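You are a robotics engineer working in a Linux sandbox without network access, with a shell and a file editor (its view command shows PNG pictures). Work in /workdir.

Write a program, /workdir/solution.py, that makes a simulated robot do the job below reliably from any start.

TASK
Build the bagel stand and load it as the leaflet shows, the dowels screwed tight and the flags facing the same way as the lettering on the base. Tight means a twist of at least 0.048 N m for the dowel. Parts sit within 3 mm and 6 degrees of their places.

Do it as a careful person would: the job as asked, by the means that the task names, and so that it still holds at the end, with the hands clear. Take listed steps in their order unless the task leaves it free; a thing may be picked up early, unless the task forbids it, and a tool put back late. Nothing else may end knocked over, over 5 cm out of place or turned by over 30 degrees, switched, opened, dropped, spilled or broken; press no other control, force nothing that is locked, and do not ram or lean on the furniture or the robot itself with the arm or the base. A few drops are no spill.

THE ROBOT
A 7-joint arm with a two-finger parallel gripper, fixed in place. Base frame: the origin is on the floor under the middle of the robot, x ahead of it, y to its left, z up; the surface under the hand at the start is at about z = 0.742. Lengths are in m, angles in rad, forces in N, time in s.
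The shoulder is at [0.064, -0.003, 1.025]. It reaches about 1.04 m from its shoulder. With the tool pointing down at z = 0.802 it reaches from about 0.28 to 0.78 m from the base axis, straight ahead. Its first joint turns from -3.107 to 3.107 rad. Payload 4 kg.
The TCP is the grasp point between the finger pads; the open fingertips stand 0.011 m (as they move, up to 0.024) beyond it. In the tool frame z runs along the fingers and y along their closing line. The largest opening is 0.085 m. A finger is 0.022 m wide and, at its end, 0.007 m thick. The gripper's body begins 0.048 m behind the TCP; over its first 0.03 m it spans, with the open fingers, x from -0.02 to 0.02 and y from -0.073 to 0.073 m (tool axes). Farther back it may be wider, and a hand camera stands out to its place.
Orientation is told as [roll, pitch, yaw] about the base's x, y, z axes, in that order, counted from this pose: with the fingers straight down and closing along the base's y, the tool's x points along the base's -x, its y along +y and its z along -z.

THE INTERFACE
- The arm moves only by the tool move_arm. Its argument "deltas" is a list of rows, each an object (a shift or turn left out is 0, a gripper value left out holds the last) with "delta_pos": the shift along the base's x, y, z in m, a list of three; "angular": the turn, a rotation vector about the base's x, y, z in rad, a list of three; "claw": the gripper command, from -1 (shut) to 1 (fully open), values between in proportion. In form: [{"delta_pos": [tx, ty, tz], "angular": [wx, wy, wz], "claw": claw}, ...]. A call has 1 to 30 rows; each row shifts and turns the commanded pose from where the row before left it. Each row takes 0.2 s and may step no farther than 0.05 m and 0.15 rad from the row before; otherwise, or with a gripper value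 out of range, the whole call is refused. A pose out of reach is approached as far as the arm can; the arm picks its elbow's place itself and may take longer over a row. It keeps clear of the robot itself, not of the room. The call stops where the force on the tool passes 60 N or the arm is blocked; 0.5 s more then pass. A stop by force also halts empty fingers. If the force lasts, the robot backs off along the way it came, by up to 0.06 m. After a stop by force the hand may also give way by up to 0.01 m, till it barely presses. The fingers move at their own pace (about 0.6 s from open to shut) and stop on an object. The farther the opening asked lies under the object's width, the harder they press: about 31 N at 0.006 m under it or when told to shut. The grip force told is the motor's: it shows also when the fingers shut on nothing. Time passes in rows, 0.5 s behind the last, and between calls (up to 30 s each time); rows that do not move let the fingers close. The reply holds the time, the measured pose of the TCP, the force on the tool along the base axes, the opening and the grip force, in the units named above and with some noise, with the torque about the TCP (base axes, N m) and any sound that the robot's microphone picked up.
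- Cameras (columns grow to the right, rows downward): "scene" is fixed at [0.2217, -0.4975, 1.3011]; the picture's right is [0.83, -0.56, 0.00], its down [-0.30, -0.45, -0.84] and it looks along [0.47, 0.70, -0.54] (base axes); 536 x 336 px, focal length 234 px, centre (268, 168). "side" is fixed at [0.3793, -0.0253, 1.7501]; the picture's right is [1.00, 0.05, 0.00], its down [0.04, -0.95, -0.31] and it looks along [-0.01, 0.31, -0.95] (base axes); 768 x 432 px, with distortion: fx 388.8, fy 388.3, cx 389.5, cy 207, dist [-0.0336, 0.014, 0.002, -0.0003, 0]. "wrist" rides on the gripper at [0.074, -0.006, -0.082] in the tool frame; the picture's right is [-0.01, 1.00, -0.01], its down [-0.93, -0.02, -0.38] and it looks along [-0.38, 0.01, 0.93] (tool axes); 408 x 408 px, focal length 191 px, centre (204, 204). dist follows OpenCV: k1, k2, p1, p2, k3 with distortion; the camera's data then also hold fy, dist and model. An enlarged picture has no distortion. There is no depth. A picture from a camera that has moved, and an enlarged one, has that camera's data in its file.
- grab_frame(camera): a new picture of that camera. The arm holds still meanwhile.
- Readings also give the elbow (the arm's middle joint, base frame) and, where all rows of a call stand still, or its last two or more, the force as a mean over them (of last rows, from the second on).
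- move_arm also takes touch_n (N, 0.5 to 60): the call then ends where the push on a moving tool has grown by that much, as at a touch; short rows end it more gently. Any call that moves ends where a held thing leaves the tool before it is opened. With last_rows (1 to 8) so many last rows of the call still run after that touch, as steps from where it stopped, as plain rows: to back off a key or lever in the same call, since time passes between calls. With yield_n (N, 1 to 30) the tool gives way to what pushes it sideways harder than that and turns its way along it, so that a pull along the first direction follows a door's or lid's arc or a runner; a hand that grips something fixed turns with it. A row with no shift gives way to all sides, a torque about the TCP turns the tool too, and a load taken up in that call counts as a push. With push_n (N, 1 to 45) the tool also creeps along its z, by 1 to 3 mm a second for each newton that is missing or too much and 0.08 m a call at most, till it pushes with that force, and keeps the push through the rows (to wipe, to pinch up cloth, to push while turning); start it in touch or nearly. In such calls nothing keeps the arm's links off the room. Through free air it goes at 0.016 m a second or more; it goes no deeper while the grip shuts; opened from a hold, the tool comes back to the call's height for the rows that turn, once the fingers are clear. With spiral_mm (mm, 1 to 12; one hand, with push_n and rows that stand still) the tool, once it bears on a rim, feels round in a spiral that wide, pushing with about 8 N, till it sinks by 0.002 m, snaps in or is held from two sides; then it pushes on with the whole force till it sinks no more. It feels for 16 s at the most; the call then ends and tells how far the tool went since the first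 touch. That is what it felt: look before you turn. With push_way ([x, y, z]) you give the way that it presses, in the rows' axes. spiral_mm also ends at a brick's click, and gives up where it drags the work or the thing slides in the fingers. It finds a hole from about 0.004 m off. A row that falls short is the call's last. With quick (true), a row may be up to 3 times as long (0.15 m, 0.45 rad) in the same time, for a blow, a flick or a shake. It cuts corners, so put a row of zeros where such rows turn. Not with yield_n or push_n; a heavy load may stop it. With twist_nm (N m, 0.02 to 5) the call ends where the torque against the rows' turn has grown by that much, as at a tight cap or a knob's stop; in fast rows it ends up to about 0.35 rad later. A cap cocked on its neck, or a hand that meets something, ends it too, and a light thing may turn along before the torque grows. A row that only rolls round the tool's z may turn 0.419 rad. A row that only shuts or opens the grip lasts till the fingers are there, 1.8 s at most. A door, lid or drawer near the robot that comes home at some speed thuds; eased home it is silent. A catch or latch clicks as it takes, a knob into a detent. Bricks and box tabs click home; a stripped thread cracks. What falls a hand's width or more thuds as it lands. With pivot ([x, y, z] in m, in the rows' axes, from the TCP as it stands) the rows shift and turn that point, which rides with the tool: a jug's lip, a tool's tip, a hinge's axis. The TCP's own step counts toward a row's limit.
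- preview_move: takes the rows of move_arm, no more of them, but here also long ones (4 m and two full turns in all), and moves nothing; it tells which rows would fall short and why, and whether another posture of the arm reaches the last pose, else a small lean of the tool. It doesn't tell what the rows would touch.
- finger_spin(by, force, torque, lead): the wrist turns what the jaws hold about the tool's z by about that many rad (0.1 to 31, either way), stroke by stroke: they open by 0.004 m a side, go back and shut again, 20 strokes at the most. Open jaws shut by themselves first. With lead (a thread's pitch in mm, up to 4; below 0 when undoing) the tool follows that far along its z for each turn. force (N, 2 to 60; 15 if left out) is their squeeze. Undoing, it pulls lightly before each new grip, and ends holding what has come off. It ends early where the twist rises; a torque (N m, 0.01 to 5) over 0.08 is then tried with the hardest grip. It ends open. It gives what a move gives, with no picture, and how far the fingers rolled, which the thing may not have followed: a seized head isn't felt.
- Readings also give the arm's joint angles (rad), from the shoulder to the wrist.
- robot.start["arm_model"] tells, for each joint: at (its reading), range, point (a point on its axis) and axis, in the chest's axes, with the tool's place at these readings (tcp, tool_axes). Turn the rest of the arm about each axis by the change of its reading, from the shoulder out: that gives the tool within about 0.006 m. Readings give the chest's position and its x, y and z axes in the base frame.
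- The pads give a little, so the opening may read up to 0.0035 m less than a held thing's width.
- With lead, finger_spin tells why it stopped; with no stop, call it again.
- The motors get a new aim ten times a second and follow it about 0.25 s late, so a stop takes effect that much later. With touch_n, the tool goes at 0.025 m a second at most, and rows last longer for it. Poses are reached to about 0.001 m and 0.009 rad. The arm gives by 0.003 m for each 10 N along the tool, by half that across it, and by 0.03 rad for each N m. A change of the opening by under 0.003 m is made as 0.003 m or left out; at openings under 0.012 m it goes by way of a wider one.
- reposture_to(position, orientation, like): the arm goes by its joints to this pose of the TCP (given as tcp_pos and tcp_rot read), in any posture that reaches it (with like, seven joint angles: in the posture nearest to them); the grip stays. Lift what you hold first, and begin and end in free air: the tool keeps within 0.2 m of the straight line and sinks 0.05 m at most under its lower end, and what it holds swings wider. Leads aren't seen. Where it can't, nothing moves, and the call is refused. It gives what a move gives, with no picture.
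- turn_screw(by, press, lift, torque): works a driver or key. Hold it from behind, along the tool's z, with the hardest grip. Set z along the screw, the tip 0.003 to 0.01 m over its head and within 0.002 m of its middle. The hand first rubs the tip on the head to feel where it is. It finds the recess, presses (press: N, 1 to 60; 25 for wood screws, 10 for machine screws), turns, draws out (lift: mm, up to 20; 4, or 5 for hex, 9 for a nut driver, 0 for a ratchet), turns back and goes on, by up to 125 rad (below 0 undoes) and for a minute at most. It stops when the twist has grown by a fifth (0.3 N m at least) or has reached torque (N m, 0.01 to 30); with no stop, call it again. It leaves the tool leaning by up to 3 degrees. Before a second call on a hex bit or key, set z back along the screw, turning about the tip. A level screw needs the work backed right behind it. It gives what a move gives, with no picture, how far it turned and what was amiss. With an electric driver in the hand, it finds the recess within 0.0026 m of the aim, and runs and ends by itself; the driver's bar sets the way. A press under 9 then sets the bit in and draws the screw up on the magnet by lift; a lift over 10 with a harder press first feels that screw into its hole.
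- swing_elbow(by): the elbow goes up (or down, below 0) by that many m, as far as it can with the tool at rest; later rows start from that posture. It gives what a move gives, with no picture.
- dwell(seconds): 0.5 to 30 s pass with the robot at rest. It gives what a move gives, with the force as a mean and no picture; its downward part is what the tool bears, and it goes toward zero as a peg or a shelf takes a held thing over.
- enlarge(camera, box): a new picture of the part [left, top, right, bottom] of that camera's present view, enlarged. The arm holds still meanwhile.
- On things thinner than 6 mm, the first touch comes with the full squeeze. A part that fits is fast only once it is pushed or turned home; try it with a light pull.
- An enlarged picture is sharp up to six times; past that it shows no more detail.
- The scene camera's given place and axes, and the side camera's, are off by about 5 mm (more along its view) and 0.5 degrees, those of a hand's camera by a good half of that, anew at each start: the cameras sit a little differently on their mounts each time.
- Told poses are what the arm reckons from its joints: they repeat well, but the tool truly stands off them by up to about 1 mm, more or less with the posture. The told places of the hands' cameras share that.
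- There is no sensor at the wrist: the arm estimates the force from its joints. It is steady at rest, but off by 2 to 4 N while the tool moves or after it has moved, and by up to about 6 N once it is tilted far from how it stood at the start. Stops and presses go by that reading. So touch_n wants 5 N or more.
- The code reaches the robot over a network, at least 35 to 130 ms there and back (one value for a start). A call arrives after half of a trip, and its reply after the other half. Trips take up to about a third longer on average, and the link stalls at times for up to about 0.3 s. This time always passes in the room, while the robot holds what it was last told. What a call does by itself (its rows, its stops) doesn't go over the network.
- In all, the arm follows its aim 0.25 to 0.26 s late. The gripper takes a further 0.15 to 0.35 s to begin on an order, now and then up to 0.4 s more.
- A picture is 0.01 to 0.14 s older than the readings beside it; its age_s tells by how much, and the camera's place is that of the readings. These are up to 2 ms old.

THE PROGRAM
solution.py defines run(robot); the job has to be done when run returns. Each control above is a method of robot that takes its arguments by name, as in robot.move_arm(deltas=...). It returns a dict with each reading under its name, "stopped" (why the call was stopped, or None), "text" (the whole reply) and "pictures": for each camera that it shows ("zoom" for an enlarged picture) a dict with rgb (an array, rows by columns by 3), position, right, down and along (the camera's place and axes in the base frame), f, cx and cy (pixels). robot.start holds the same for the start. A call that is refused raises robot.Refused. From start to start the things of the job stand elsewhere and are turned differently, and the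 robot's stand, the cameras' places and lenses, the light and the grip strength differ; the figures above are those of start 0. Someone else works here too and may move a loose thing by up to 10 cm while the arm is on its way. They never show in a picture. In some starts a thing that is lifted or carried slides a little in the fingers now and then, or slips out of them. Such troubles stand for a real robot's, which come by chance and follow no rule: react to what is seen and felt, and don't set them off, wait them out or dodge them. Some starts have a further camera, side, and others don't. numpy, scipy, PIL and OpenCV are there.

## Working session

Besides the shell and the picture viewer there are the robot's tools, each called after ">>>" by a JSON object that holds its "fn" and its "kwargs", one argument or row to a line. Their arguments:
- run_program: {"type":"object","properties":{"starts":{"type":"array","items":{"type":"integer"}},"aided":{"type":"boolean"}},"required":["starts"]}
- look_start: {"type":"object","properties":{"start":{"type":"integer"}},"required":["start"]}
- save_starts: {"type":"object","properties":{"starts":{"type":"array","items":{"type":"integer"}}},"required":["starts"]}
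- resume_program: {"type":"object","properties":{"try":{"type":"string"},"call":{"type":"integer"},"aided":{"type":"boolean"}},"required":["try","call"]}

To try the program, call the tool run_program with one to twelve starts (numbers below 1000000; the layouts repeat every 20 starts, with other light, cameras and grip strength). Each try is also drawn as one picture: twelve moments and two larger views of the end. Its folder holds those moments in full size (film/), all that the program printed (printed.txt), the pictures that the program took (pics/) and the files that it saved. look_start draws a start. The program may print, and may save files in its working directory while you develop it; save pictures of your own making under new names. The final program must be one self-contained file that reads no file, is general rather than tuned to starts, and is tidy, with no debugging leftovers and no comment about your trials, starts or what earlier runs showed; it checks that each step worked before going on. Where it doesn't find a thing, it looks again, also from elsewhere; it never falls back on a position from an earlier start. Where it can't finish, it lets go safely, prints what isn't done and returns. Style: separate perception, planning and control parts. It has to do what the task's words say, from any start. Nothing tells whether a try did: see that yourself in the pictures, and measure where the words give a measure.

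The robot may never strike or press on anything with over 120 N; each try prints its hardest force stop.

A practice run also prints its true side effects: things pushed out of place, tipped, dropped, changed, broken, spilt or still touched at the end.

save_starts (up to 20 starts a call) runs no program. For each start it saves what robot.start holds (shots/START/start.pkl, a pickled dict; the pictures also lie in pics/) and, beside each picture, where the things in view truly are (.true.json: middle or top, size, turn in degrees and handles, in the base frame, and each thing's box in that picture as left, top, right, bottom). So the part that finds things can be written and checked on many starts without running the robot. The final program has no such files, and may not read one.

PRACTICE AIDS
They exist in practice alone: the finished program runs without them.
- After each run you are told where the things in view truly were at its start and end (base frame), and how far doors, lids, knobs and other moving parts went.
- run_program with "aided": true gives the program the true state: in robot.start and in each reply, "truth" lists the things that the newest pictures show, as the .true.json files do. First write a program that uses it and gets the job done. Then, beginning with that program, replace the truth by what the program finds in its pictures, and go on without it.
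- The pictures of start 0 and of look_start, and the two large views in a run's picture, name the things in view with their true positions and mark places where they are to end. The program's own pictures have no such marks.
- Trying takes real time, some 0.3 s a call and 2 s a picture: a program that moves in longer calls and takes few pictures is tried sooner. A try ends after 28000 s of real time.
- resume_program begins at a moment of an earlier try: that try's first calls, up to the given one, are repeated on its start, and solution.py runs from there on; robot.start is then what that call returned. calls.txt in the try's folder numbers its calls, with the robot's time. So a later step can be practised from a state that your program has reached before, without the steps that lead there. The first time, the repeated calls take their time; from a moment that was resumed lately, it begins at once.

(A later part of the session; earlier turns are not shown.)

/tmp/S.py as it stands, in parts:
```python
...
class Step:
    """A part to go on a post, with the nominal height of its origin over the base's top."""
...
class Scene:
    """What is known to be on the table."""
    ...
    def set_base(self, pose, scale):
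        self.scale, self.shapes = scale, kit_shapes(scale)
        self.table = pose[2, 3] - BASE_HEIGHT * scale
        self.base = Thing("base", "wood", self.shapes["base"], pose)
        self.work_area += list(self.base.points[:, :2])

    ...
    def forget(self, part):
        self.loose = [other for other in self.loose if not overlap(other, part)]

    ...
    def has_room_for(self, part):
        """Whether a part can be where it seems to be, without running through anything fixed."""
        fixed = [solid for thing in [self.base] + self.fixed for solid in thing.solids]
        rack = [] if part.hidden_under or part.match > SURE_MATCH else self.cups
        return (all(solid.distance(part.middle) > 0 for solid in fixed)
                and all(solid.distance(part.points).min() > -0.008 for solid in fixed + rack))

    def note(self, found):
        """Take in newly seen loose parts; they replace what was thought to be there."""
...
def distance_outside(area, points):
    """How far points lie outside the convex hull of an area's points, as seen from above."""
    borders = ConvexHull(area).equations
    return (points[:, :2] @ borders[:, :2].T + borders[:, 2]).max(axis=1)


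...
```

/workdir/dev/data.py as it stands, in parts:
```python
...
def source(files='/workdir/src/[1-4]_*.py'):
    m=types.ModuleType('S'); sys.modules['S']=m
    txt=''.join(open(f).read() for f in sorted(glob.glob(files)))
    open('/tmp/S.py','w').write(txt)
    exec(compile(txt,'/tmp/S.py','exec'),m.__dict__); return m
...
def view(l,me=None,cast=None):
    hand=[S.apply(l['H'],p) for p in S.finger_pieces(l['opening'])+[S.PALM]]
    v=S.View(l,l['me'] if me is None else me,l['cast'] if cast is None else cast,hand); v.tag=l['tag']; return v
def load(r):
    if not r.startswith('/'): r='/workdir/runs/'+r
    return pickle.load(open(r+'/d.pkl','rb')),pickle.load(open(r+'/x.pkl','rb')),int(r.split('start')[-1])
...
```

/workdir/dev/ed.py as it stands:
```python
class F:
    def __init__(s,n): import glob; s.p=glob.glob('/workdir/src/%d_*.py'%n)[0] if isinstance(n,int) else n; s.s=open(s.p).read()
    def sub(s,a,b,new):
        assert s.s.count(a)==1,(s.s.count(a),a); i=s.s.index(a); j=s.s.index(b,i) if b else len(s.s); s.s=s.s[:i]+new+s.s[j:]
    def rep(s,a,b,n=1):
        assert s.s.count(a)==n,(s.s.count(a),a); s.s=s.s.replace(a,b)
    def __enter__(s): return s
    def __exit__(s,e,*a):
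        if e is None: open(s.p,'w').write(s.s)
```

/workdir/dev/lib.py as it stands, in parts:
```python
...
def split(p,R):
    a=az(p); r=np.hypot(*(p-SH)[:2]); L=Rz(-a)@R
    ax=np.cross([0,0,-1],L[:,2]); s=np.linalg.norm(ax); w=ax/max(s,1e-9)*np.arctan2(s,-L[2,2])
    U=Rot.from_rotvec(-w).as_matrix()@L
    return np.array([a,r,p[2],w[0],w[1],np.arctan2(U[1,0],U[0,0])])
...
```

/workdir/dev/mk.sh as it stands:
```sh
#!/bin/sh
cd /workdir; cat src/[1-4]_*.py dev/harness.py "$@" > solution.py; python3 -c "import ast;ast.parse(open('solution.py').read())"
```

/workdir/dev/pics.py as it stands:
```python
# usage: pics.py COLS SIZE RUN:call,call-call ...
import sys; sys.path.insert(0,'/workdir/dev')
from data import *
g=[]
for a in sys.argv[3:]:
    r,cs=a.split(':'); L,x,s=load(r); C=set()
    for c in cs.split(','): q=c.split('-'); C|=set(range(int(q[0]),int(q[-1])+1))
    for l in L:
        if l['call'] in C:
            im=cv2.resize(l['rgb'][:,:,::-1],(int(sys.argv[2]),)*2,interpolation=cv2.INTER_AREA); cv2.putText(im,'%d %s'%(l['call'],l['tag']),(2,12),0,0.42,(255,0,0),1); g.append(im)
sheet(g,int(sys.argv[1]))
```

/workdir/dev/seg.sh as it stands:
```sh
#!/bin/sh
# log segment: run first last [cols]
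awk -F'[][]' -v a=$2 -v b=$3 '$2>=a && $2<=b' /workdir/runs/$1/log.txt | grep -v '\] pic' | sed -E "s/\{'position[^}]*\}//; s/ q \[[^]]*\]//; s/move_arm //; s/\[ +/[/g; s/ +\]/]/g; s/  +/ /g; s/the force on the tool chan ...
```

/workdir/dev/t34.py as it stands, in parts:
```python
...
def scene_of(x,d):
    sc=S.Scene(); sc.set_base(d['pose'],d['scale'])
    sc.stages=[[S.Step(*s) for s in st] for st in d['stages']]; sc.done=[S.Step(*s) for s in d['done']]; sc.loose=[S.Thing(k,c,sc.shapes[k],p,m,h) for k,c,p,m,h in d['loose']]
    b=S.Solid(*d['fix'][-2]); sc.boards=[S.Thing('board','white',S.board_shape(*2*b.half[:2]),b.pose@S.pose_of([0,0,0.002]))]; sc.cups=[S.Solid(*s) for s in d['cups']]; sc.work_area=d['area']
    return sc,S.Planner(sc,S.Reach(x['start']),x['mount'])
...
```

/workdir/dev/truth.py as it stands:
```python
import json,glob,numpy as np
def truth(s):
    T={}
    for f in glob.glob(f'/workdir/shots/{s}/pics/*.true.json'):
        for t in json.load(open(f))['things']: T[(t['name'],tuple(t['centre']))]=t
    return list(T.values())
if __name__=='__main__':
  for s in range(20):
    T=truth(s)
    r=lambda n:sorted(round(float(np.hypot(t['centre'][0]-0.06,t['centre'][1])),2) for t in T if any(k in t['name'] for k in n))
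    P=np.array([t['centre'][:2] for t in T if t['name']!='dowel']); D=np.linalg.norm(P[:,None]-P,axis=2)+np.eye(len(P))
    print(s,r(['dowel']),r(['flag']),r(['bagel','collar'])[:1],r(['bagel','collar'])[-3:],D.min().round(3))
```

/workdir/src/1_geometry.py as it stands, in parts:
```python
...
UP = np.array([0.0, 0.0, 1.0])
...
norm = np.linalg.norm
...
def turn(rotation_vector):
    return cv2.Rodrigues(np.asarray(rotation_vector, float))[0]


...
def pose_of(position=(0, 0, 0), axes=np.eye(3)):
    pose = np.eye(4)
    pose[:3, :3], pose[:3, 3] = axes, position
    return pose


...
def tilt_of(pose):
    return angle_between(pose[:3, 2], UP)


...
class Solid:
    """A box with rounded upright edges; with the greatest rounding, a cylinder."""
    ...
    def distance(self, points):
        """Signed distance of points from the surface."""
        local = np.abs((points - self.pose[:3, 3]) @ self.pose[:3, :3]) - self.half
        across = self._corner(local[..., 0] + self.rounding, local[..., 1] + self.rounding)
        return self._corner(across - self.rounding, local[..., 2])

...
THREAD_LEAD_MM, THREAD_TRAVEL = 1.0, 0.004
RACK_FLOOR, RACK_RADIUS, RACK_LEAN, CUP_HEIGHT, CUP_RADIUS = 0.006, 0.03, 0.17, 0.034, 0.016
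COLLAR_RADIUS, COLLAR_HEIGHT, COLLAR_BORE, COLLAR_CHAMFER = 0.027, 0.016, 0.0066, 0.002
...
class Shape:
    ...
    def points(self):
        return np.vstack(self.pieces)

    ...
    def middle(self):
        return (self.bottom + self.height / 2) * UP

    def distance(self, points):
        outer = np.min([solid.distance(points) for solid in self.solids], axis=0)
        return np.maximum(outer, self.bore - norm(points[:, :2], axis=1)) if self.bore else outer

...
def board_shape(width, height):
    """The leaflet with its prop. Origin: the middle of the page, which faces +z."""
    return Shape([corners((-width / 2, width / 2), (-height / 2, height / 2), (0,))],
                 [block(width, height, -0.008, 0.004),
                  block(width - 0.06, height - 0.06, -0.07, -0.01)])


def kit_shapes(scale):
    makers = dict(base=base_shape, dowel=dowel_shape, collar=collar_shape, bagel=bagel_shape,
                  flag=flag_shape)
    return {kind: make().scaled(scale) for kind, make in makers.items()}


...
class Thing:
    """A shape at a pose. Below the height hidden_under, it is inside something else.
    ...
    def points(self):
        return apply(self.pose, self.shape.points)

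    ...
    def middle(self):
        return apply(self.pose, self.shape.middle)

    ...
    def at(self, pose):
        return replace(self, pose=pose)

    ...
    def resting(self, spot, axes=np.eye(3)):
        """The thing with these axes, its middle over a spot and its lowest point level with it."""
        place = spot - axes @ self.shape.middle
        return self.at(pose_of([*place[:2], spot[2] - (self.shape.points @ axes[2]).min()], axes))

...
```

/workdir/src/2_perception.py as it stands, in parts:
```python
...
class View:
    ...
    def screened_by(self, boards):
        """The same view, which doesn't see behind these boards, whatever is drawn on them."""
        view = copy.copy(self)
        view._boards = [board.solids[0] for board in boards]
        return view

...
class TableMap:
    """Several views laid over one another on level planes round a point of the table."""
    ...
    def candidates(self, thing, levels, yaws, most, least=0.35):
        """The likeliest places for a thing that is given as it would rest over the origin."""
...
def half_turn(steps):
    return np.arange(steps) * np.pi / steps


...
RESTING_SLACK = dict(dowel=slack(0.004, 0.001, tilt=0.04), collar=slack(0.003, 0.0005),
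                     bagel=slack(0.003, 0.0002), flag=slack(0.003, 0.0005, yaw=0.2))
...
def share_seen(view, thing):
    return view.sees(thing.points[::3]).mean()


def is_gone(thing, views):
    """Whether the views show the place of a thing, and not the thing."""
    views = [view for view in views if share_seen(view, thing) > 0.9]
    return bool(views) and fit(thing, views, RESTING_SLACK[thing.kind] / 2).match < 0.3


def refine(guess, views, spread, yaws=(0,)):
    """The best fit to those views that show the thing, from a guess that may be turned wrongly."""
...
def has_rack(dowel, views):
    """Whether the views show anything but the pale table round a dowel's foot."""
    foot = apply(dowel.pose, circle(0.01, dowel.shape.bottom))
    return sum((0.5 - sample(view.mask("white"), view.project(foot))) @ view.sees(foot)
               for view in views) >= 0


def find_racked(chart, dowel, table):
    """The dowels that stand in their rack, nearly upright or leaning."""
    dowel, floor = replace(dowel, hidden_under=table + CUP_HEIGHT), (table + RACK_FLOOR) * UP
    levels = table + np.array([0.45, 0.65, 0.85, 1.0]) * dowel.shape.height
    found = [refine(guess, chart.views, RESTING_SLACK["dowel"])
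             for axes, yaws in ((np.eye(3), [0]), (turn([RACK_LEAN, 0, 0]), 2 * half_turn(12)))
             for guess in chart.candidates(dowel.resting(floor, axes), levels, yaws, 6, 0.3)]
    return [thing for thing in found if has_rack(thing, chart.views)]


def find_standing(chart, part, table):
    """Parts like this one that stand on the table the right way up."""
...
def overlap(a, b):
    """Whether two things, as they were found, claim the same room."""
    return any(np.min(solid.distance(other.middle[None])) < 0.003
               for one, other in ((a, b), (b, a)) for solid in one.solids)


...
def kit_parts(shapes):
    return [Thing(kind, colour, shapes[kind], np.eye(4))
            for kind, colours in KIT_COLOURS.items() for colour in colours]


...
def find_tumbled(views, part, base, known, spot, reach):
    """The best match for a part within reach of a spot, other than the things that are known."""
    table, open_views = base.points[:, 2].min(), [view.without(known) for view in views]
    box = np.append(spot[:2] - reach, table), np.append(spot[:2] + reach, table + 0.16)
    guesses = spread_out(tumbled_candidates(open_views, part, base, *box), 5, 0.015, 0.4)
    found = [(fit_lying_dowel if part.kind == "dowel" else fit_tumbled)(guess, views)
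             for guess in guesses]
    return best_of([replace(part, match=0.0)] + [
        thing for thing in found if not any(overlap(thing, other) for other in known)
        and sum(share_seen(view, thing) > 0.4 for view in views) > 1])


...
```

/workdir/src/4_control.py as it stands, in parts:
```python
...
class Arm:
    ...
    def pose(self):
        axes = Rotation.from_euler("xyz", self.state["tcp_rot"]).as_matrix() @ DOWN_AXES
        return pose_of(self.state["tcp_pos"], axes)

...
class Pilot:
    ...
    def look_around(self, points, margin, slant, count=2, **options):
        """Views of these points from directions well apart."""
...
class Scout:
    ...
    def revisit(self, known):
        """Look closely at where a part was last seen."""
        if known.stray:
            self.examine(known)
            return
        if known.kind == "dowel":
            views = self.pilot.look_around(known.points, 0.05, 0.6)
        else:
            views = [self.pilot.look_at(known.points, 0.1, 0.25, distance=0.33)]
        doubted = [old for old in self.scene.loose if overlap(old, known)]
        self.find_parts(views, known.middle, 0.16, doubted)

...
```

```bash
cd /workdir && cat > dev/t55.py <<'E'
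import sys,time; sys.path.insert(0,'/workdir/dev')
import data; from data import *
S=data.S=source('/workdir/old/src_ctx9a/[1-4]_*.py')
exec(open('/workdir/dev/t34.py').read().split('\nif __name__')[0].split('from data import *')[1])
L,x,s=load('063_start1096')
for k in (39,79,121): print(k,[(p[:3,3].round(3).tolist(),round(m,2)) for kk,c,p,m,h in x['states'][k]['loose'] if kk=='dowel'])
sc,pl=scene_of(x,x['states'][39]); d=S.kit_parts(sc.shapes)[0]
print(sc.boards[0].points.round(3))
for calls,rad in ((range(21,35),0.6),((41,43),0.16),((81,83),0.16)):
    V=[view(l,cast=L[-1]['cast']).screened_by(sc.boards) for l in L if l['call'] in calls]
    ch=S.TableMap(V,sc.base.position if rad>.5 else np.array([.27,.76,.8]),rad)
    F=S.find_standing(ch,d,sc.table)
    print([(t.middle[:2].round(3).tolist(),round(t.match,2),round(float(S.tilt_of(t.pose)),2),sc.has_room_for(t)) for t in F])
E
python3 dev/t55.py; dev/seg.sh 063_start1096 84 96 | cut -c1-170; python3 dev/pics.py 4 450 063_start1096:81,83,86,94
```

```text
39 [([0.258, 0.798, 0.885], 1.0)]
79 [([0.268, 0.759, 0.885], 1.0)]
121 []
[[0.45  0.763 0.738]
 [0.55  0.881 1.015]
 [0.783 0.481 0.738]
 [0.883 0.598 1.015]]
[([0.258, 0.597], 0.19, 0.03, True), ([0.256, 0.8], 1.0, 0.04, True), ([0.424, 0.472], 0.26, 0.02, False), ([0.116, 0.557], 0.46, 0.01, True), ([0.371, 0.481], 0.33, 0.07, False)]
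[([0.256, 0.802], 0.98, 0.06, True), ([0.271, 0.762], 1.0, 0.06, True)]
[([0.271, 0.76], 1.0, 0.05, True), ([0.314, 0.731], 0.42, 0.07, True)]
[84] grasp 2 t274 [0.3537 0.6863 0.9712] F [-0.9 -3.3 -2.2] op 0.0304 0.1N 
[85] reposture_to grasp 0 t276 [0.263 0.7568 0.9249] F [0. -3. -1.2] op 0.0304 0.0N 
[86] fit grasp dowel beech m 1.00 d [0.1 -0. 0.] rot [0. 0. -1.9] [0.2678 0.7584 0.8846]
[87] grasp 2 t277 [0.266 0.7567 0.917] F [-0.4 -2.7 -0.5] op 0.0304 0.1N 
[88] grasp 12 {'touch_n': 7} t280 [0.2667 0.7556 0.8747] F [-0.4 -0.8 0.] op 0.0304 0.1N 
[89] grasp 2 t282 [0.266 0.7559 0.875] F [-0.7 -1.9 1.] op 0.0112 51.7N 
[89] CHOSE dowel beech [0.2676 0.7585 0.8846] m 1.00 tilt 0.05 lean 0.42 w 0.011 op 0.032 skew 0.0
[90] take 7 t284 [0.2662 0.7554 0.9243] F [0.2 -2.6 -0.1] op 0.0112 51.8N 
[91] line_up 2 t285 [0.2664 0.7552 0.9438] F [-0.7 -1.7 -1.6] op 0.0112 51.6N 
[92] reposture_to line_up 0 t287 [0.3534 0.5198 0.9443] F [-0.8 -2.1 0.4] op 0.0112 51.8N 
[93] line_up 3 t289 [0.3545 0.5211 0.9131] F [-1.1 -1.5 -2.6] op 0.0112 51.4N 
[94] fit measure_load dowel beech m 1.00 d [0.3 -0. -0.] rot [0.3 -0.5 -0.] [0.3574 0.5229 0.9219]
[94] entry [0.2 0. 0.]
[95] poise 3 t290 [0.3721 0.5325 0.9117] F [-0.6 -4.1 -1.] op 0.0112 51.8N 
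[96] fit measure_load dowel beech m 1.00 d [0. 0.1 0.] rot [0. -0. -0.] [0.3751 0.5344 0.9205]
```

View /workdir/v/a.png

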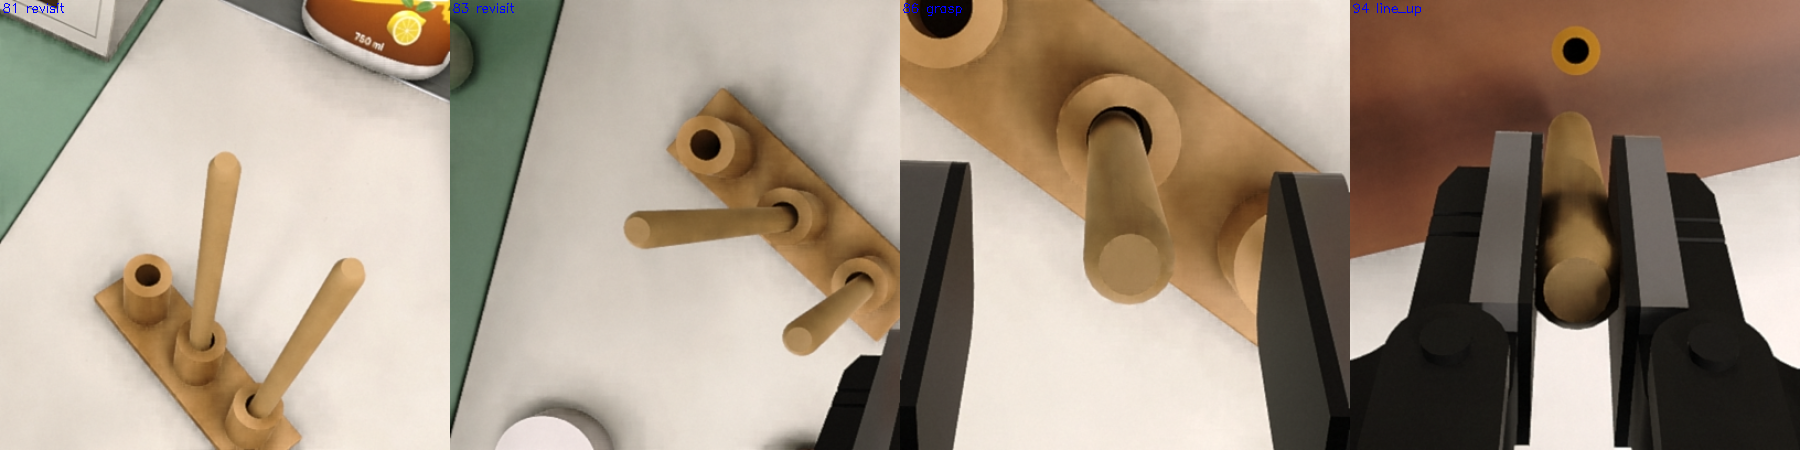

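```bash
cd /workdir && cat > dev/t56.py <<'E'
# cache of rack views with the true dowel poses
import sys; sys.path.insert(0,'/workdir/dev')
from data import *
C={}
for r in sorted(glob.glob('/workdir/runs/0[4-6]*_start*')):
    try: L,x,s=load(r)
    except Exception: continue
    T=[f for f in x.get('fits',[]) if f['tag']=='grasp' and f['kind']=='dowel' and f['match']>0.7 and S.tilt_of(f['pose'])<0.3 and 'call' in f]
    D=[]
    for f in T:
        if all(np.linalg.norm(f['pose'][:2,3]-g['pose'][:2,3])>0.03 for g in D): D.append(f)
    sv=[l for l in L if l['tag']=='survey'][:10]
    if len(D)!=3 or len(sv)<10 or 'cast' not in L[-1] or sv[-1]['call']>D[0]['call']: continue
    G=[sv]+[[a,b] for a,b in zip(L,L[1:]) if a['tag']==b['tag']=='revisit' and b['call']<D[2]['call'] and any(0<f['call']-b['call']<9 for f in D)]
    G=[[dict(l,cast=L[-1]['cast'],truth=None) for l in g] for g in G]
    C[s]=dict(G=G,D=[(f['call'],f['pose']) for f in D],pose=x['pose'],scale=x['scale'],run=r)
    print(r,len(G))
pickle.dump(C,open('/workdir/v/racks.pkl','wb'))
E
python3 dev/t56.py | wc -l; cat > dev/t57.py <<'E'
import sys,os,time; sys.path.insert(0,'/workdir/dev')
from data import *
from multiprocessing import Pool
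C=pickle.load(open('/workdir/v/racks.pkl','rb'))
def one(s):
    cv2.setNumThreads(1)
    c=C[s]; sc=S.Scene(); sc.set_base(c['pose'],c['scale']); d=S.kit_parts(sc.shapes)[0]; out=[]
    for g in c['G']:
        V=[view(l) for l in g]; mid=np.mean([p[:3,3] for _,p in c['D']],axis=0)
        ch=S.TableMap(V,mid,0.16)
        dowel=S.replace(d,hidden_under=sc.table+S.CUP_HEIGHT); floor=(sc.table+S.RACK_FLOOR)*S.UP
        levels=sc.table+np.array([0.45,0.65,0.85,1.0])*d.shape.height
        F={}
        for lean,n in ((0,1),(0.06,6),(0.17,12)):
            F[lean]=[t for t in [S.refine(q,V,S.RESTING_SLACK['dowel']) for q in ch.candidates(dowel.resting(floor,S.turn([lean,0,0])),levels,2*S.half_turn(n),6,0.3)] if S.has_rack(t,V) and S.distance_outside(sc.base.points[:,:2],t.middle[None])>0]
        T=[dowel.at(p) for k,p in c['D'] if k>g[-1]['call']]
        out.append((s,g[0]['call'],len(g),{k:[(t.pose,t.match) for t in v] for k,v in F.items()},[(t.pose,sorted(S.share_seen(v,t) for v in V)[-2]) for t in T],c['scale']))
    return out
R=sum(Pool(2).map(one,sorted(C),1),[]); pickle.dump(R,open('/tmp/t57.pkl','wb'))
E
cat > dev/t58.py <<'E'
import sys; sys.path.insert(0,'/workdir/dev')
from data import *
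R=pickle.load(open('/tmp/t57.pkl','rb'))
for name,keys,pen in (('old',[0],0),('0+.17',[0,0.17],0),('.06',[0.06],0),('.06+.17',[0.06,0.17],0),('.06+.17 pen',[0.06,0.17],1),('all pen',[0,0.06,0.17],1)):
  for n in (10,2):
    miss=[];bad=[];false=[];tot=0
    for s,call,k,F,T,sca in R:
        if k!=n: continue
        sh=S.kit_shapes(sca)['dowel']; th=[S.Thing('dowel','beech',sh,p,m-pen*max(0,S.tilt_of(p)-0.08)) for key in keys for p,m in F[key]]
        K=[]
        for t in sorted(th,key=lambda t:-t.match):
            if t.match>0.55 and all(np.linalg.norm(t.middle-u.middle)>0.026 for u in K): K.append(t)
        K=[t for i,t in enumerate(K) if i<len(T) or t.match>0.72]
        TT=[S.Thing('dowel','beech',sh,p) for p,_ in T]
        for i,(u,(p,vis)) in enumerate(zip(TT,T)):
            if s==1096 and S.tilt_of(p)>0.15: continue
            near=[t for t in K if np.linalg.norm(t.middle-u.middle)<0.02]
            if vis>0.6:
                tot+=1
                if not near: miss.append((s,call,i))
            if near and np.linalg.norm(near[0].position-u.position)>0.004: bad.append((s,call,i,round(1e3*np.linalg.norm(near[0].position-u.position)),round(float(vis),1)))
        false+=[(s,call,round(float(t.match),2)) for t in K if all(np.linalg.norm(t.middle-u.middle)>=0.02 for u in TT)]
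    print(name,n,'tot',tot,'miss',len(miss),miss[:8],'\n   bad',len(bad),[b for b in bad if b[2]==0 and n==2],bad[:4],'\n   false',len(false),false[:8])
E
time python3 dev/t57.py; python3 dev/t58.py
```

```text
45
old 10 tot 128 miss 0 [] 
   bad 1 [] [(61, 21, 1, 5, 1.0)] 
   false 0 []
old 2 tot 194 miss 3 [(61, 82, 1), (1061, 41, 2), (1062, 42, 2)] 
   bad 6 [] [(56, 41, 2, 6, 0.4), (60, 88, 1, 11, 0.0), (1036, 41, 2, 7, 0.7), (1058, 42, 2, 7, 0.0)] 
   false 5 [(63, 87, 0.64), (77, 42, 0.61), (79, 43, 0.58), (1083, 42, 0.64), (1102, 42, 0.55)]
0+.17 10 tot 128 miss 0 [] 
   bad 2 [] [(56, 21, 2, 5, 1.0), (61, 21, 1, 5, 1.0)] 
   false 0 []
0+.17 2 tot 194 miss 1 [(1062, 42, 2)] 
   bad 7 [] [(56, 41, 2, 6, 0.4), (60, 88, 1, 11, 0.0), (75, 42, 2, 29, 0.2), (1035, 42, 2, 30, 0.1)] 
   false 6 [(63, 87, 0.67), (77, 42, 0.61), (79, 43, 0.6), (1083, 42, 0.64), (1100, 41, 0.62), (1102, 42, 0.55)]
.06 10 tot 128 miss 0 [] 
   bad 1 [] [(1015, 24, 1, 11, 1.0)] 
   false 0 []
.06 2 tot 194 miss 1 [(1062, 42, 2)] 
   bad 5 [] [(56, 41, 2, 20, 0.4), (60, 88, 1, 11, 0.0), (1036, 41, 2, 7, 0.7), (1071, 51, 2, 13, 0.2)] 
   false 2 [(63, 87, 0.67), (1083, 42, 0.6)]
.06+.17 10 tot 128 miss 0 [] 
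   bad 1 [] [(56, 21, 2, 5, 1.0)] 
   false 0 []
.06+.17 2 tot 194 miss 1 [(1062, 42, 2)] 
   bad 6 [] [(56, 41, 2, 10, 0.4), (60, 88, 1, 11, 0.0), (75, 42, 2, 29, 0.2), (1035, 42, 2, 30, 0.1)] 
   false 4 [(63, 87, 0.67), (79, 43, 0.6), (1083, 42, 0.63), (1100, 41, 0.62)]
.06+.17 pen 10 tot 128 miss 0 [] 
   bad 1 [] [(56, 21, 2, 5, 1.0)] 
   false 0 []
.06+.17 pen 2 tot 194 miss 1 [(1062, 42, 2)] 
   bad 4 [] [(56, 41, 2, 10, 0.4), (60, 88, 1, 11, 0.0), (1071, 51, 2, 13, 0.2), (1089, 43, 2, 6, 0.0)] 
   false 2 [(63, 87, 0.67), (1083, 42, 0.58)]
all pen 10 tot 128 miss 0 [] 
   bad 1 [] [(56, 21, 2, 5, 1.0)] 
   false 0 []
all pen 2 tot 194 miss 1 [(1062, 42, 2)] 
   bad 4 [] [(56, 41, 2, 10, 0.4), (60, 88, 1, 11, 0.0), (1071, 51, 2, 9, 0.2), (1089, 43, 2, 6, 0.0)] 
   false 5 [(63, 87, 0.67), (77, 42, 0.61), (79, 43, 0.58), (1083, 42, 0.63), (1102, 42, 0.55)]
real	1m5.988s
user	2m6.393s
sys	0m0.470s
```

```bash
cd /workdir && python3 - <<'E'
import sys; sys.path.insert(0,'dev')
from ed import F
with F(2) as f:
    f.rep('''    """The dowels that stand in their rack, nearly upright or leaning."""
    dowel, floor = replace(dowel, hidden_under=table + CUP_HEIGHT), (table + RACK_FLOOR) * UP
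    levels = table + np.array([0.45, 0.65, 0.85, 1.0]) * dowel.shape.height
    found = [refine(guess, chart.views, RESTING_SLACK["dowel"])
             for axes, yaws in ((np.eye(3), [0]), (turn([RACK_LEAN, 0, 0]), 2 * half_turn(12)))
             for guess in chart.candidates(dowel.resting(floor, axes), levels, yaws, 6, 0.3)]
    return [thing for thing in found if has_rack(thing, chart.views)]
''','''    """The dowels that lean in the cups of their rack. Where two leans fit, the lesser one wins."""
    dowel, floor = replace(dowel, hidden_under=table + CUP_HEIGHT), (table + RACK_FLOOR) * UP
    levels, views = table + np.array([0.45, 0.65, 0.85, 1.0]) * dowel.shape.height, chart.views
    found = [refine(guess, views, RESTING_SLACK["dowel"])
             for lean, ways, most in ((RACK_LEAN, 6, 12), (3 * RACK_LEAN, 12, 6))
             for guess in chart.candidates(dowel.resting(floor, turn([lean, 0, 0])), levels,
                                           2 * half_turn(ways), most, 0.3)]
    return [replace(thing, match=thing.match - max(0, tilt_of(thing.pose) - 1.5 * RACK_LEAN))
            for thing in found if has_rack(thing, views) and is_seen_twice(thing, views)]
''')
    f.rep('''        thing for thing in found if not any(overlap(thing, other) for other in known)
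        and sum(share_seen(view, thing) > 0.4 for view in views) > 1])
''','''        thing for thing in found
        if is_seen_twice(thing, views) and not any(overlap(thing, other) for other in known)])
''')
    f.rep('''def is_gone(thing, views):''','''def is_seen_twice(thing, views):
    """Whether enough views show a thing to tell how far away it is."""
    return sum(share_seen(view, thing) > 0.4 for view in views) > 1


def is_gone(thing, views):''')
    f.rep('''    """Whether two things, as they were found, claim the same room."""
    return any(np.min(solid.distance(other.middle[None])) < 0.003
''','''    """Whether two things, as they were found, claim the same room or the same cup."""
    margin = CUP_RADIUS if a.hidden_under and b.hidden_under else 0.003
    return any(solid.distance(other.middle) < margin
''')
with F(1) as f:
    f.rep('0.006, 0.03, 0.17, 0.034','0.006, 0.03, 0.06, 0.034')
with F(4) as f:
    f.rep('self.pilot.look_around(known.points, 0.05, 0.6)','self.pilot.look_around(known.points, 0.06, 0.6)')
E
cat > dev/t59.py <<'E'
import sys,os,time; sys.path.insert(0,'/workdir/dev')
from data import *
from multiprocessing import Pool
C=pickle.load(open('/workdir/v/racks.pkl','rb'))
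def one(s):
    cv2.setNumThreads(1)
    c=C[s]; sc=S.Scene(); sc.set_base(c['pose'],c['scale']); d=S.kit_parts(sc.shapes)[0]; out=[]
    x=pickle.load(open(c['run']+'/x.pkl','rb')); st=x['states'][min(x['states'])]
    b=S.Solid(*st['fix'][-2]); sc.boards=[S.Thing('board','white',S.board_shape(*2*b.half[:2]),b.pose@S.pose_of([0,0,0.002]))]
    out.append('was %d'%sum(q[0]=='dowel' for q in st['loose']))
    for g in c['G']:
        V=[view(l).screened_by(sc.boards) for l in g]; T=[d.at(p) for k,p in c['D'] if k>g[-1]['call']]
        for k,p in c['D']:
            if k<g[-1]['call']: sc.forget(S.replace(d.at(p),hidden_under=1))
        sc.done=[S.Step('dowel','beech',i,S.POST_HEIGHT) for i in range(3-len(T))]
        ch=S.TableMap(V,sc.base.position,0.6) if len(g)>2 else S.TableMap(V,T[0].middle,0.16)
        t0=time.time()
        doubted=[o for o in sc.loose if np.linalg.norm(o.middle-T[0].middle)<0.02]
        sc.loose=[o for o in sc.loose if not(o in doubted or S.is_gone(o,V))]
        sc.note([t for t in S.find_standing(ch,d,sc.table) if S.distance_outside(sc.base.points[:,:2],t.middle[None])>0]+[S.refine(o,V,S.RESTING_SLACK['dowel']) for o in doubted])
        e=[round(1e3*min([np.linalg.norm(t.position-u.position) for t in sc.loose]+[0.999])) for u in T]
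        out.append('%s%s'%(e,'+%d'%(len(sc.loose)-len(T)) if len(sc.loose)!=len(T) else '')+(' %.1fs'%(time.time()-t0) if len(g)>2 else ''))
    return s,out
for s,o in Pool(2).map(one,sorted(C),1): print(s,*o)
E
python3 dev/t59.py
```

```text
29 was 3 [1, 3, 2] 3.3s [0, 1, 1] [1, 1] [1]
44 was 3 [0, 0, 1] 3.4s
46 was 3 [1, 2, 1] 3.4s
47 was 3 [2, 2, 2] 3.4s
48 was 3 [1, 1, 1] 3.4s
49 was 3 [1, 2, 2] 3.3s
50 was 3 [1, 1, 2] 3.4s [1, 1, 2] [1, 1] [1]
51 was 3 [1, 1, 1] 3.2s [1, 1, 1] [0, 1] [2]
54 was 3 [1, 1, 1] 3.3s [1, 1, 1] [1, 1] [1]
56 was 3 [2, 3, 3] 3.4s [2, 3, 6] [2, 2] [1]
57 was 3 [1, 1, 1] 2.9s [1, 1, 1] [1, 1] [1]
58 was 3 [1, 1, 1] 3.2s [0, 1, 1] [1, 1] [1]
60 was 3 [1, 1, 1] 2.9s [0, 0, 1] [1, 1] [1, 1] [0]
61 was 3 [2, 2, 1] 3.3s [0, 1, 1] [1, 2] [1]
62 was 3 [1, 1, 3] 3.3s [2, 1, 3] [3, 0] [2]
63 was 3 [1, 2, 1] 3.4s [1, 1, 1] [0, 1] [0]
64 was 3 [1, 2, 2] 3.4s [1, 2, 2] [0, 1] [1]
65 was 3 [1, 2, 1] 3.5s [1, 1, 2] [0, 2] [1]
66 was 3 [1, 0, 1] 3.4s [0, 1, 1] [0, 1] [0]
67 was 3 [1, 1, 0] 3.4s [1, 1, 0] [1, 1] [0]
68 was 3 [1, 1, 2] 3.5s [1, 1, 2] [1, 1] [1]
70 was 3 [1, 2, 1] 3.5s [1, 2, 1] [1, 1] [1]
71 was 3 [2, 2, 2] 3.2s [1, 2, 2] [0, 1] [1]
72 was 3 [1, 1, 1] 3.5s [1, 1, 1] [1, 1] [1]
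73 was 3 [1, 1, 1] 3.2s [0, 1, 1] [0, 1] [1]
74 was 3 [1, 1, 1] 3.5s [1, 1, 1] [1, 1] [1]
75 was 3 [1, 2, 1] 3.1s [1, 1, 1] [1, 1] [1]
77 was 3 [0, 1, 1] 3.5s [2, 1, 1] [1, 1] [1]
79 was 3 [2, 1, 2] 3.3s [1, 1, 2] [1, 2] [2]
1009 was 3 [1, 2, 2] 3.4s [1, 1, 1] [1, 2] [1]
1015 was 3 [1, 2, 2] 2.9s [1, 2, 2] [2, 2] [1]
1035 was 3 [1, 2, 1] 2.7s [1, 1, 1] [1, 2] [2]
1036 was 3 [1, 0, 2] 2.9s [1, 1, 2] [1, 1] [0]
1058 was 3 [1, 1, 1] 3.4s [0, 1, 1] [1, 1] [0]
1061 was 3 [1, 2, 2] 3.5s [1, 1, 2] [1, 2] [1]
1062 was 3 [1, 1, 2] 3.5s [0, 1, 2] [1, 1] [0]
1071 was 3 [2, 3, 2] 3.2s [0, 1, 2] [1, 1] [1]
1083 was 3 [1, 3, 1] 3.5s [1, 1, 1] [0, 1] [0]
1089 was 3 [2, 3, 3] 3.3s [1, 3, 3] [1, 1] [1]
1096 was 1 [1, 1, 17] 3.1s [0, 0, 17] [0, 17]
1098 was 3 [1, 2, 2] 3.4s [0, 1, 2] [1, 1] [1]
1100 was 3 [1, 1, 1] 3.4s [1, 1, 1] [1, 1] [1]
1102 was 3 [1, 1, 2] 3.4s [0, 1, 2] [1, 2] [1]
```

```bash
cd /workdir && dev/mk.sh; python3 dev/lint.py; cat dev/res.py | head -30
```

```text
unused top ['run']
long [('tumbled_candidates', 36), ('resting_place', 33), ('drag', 33)]
# usage: res.py RUN NDONE [extra files]: builds solution.py that resumes from the state with NDONE steps done; prints the call
import sys,pickle,zlib,base64,os
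x=pickle.load(open('/workdir/runs/%s/x.pkl'%sys.argv[1],'rb'))
c=[k for k,v in x['states'].items() if len(v['done'])==int(sys.argv[2])][0]
open('/tmp/res.py','w').write('\nBLOB=%r\ndef run2(robot):\n    j=Job(robot); restore(j,BLOB); j.prepare=lambda a:None; MAIN(j)\ndef MAIN(j): j.run() if hasattr(j,"run") else j.build()\n'%base64.b64encode(zlib.compress(pickle.dumps(x['states'][c]))))
os.system('/workdir/dev/mk.sh /tmp/res.py '+' '.join(sys.argv[3:])); print('resume at call',c+x.get('first',0))
```

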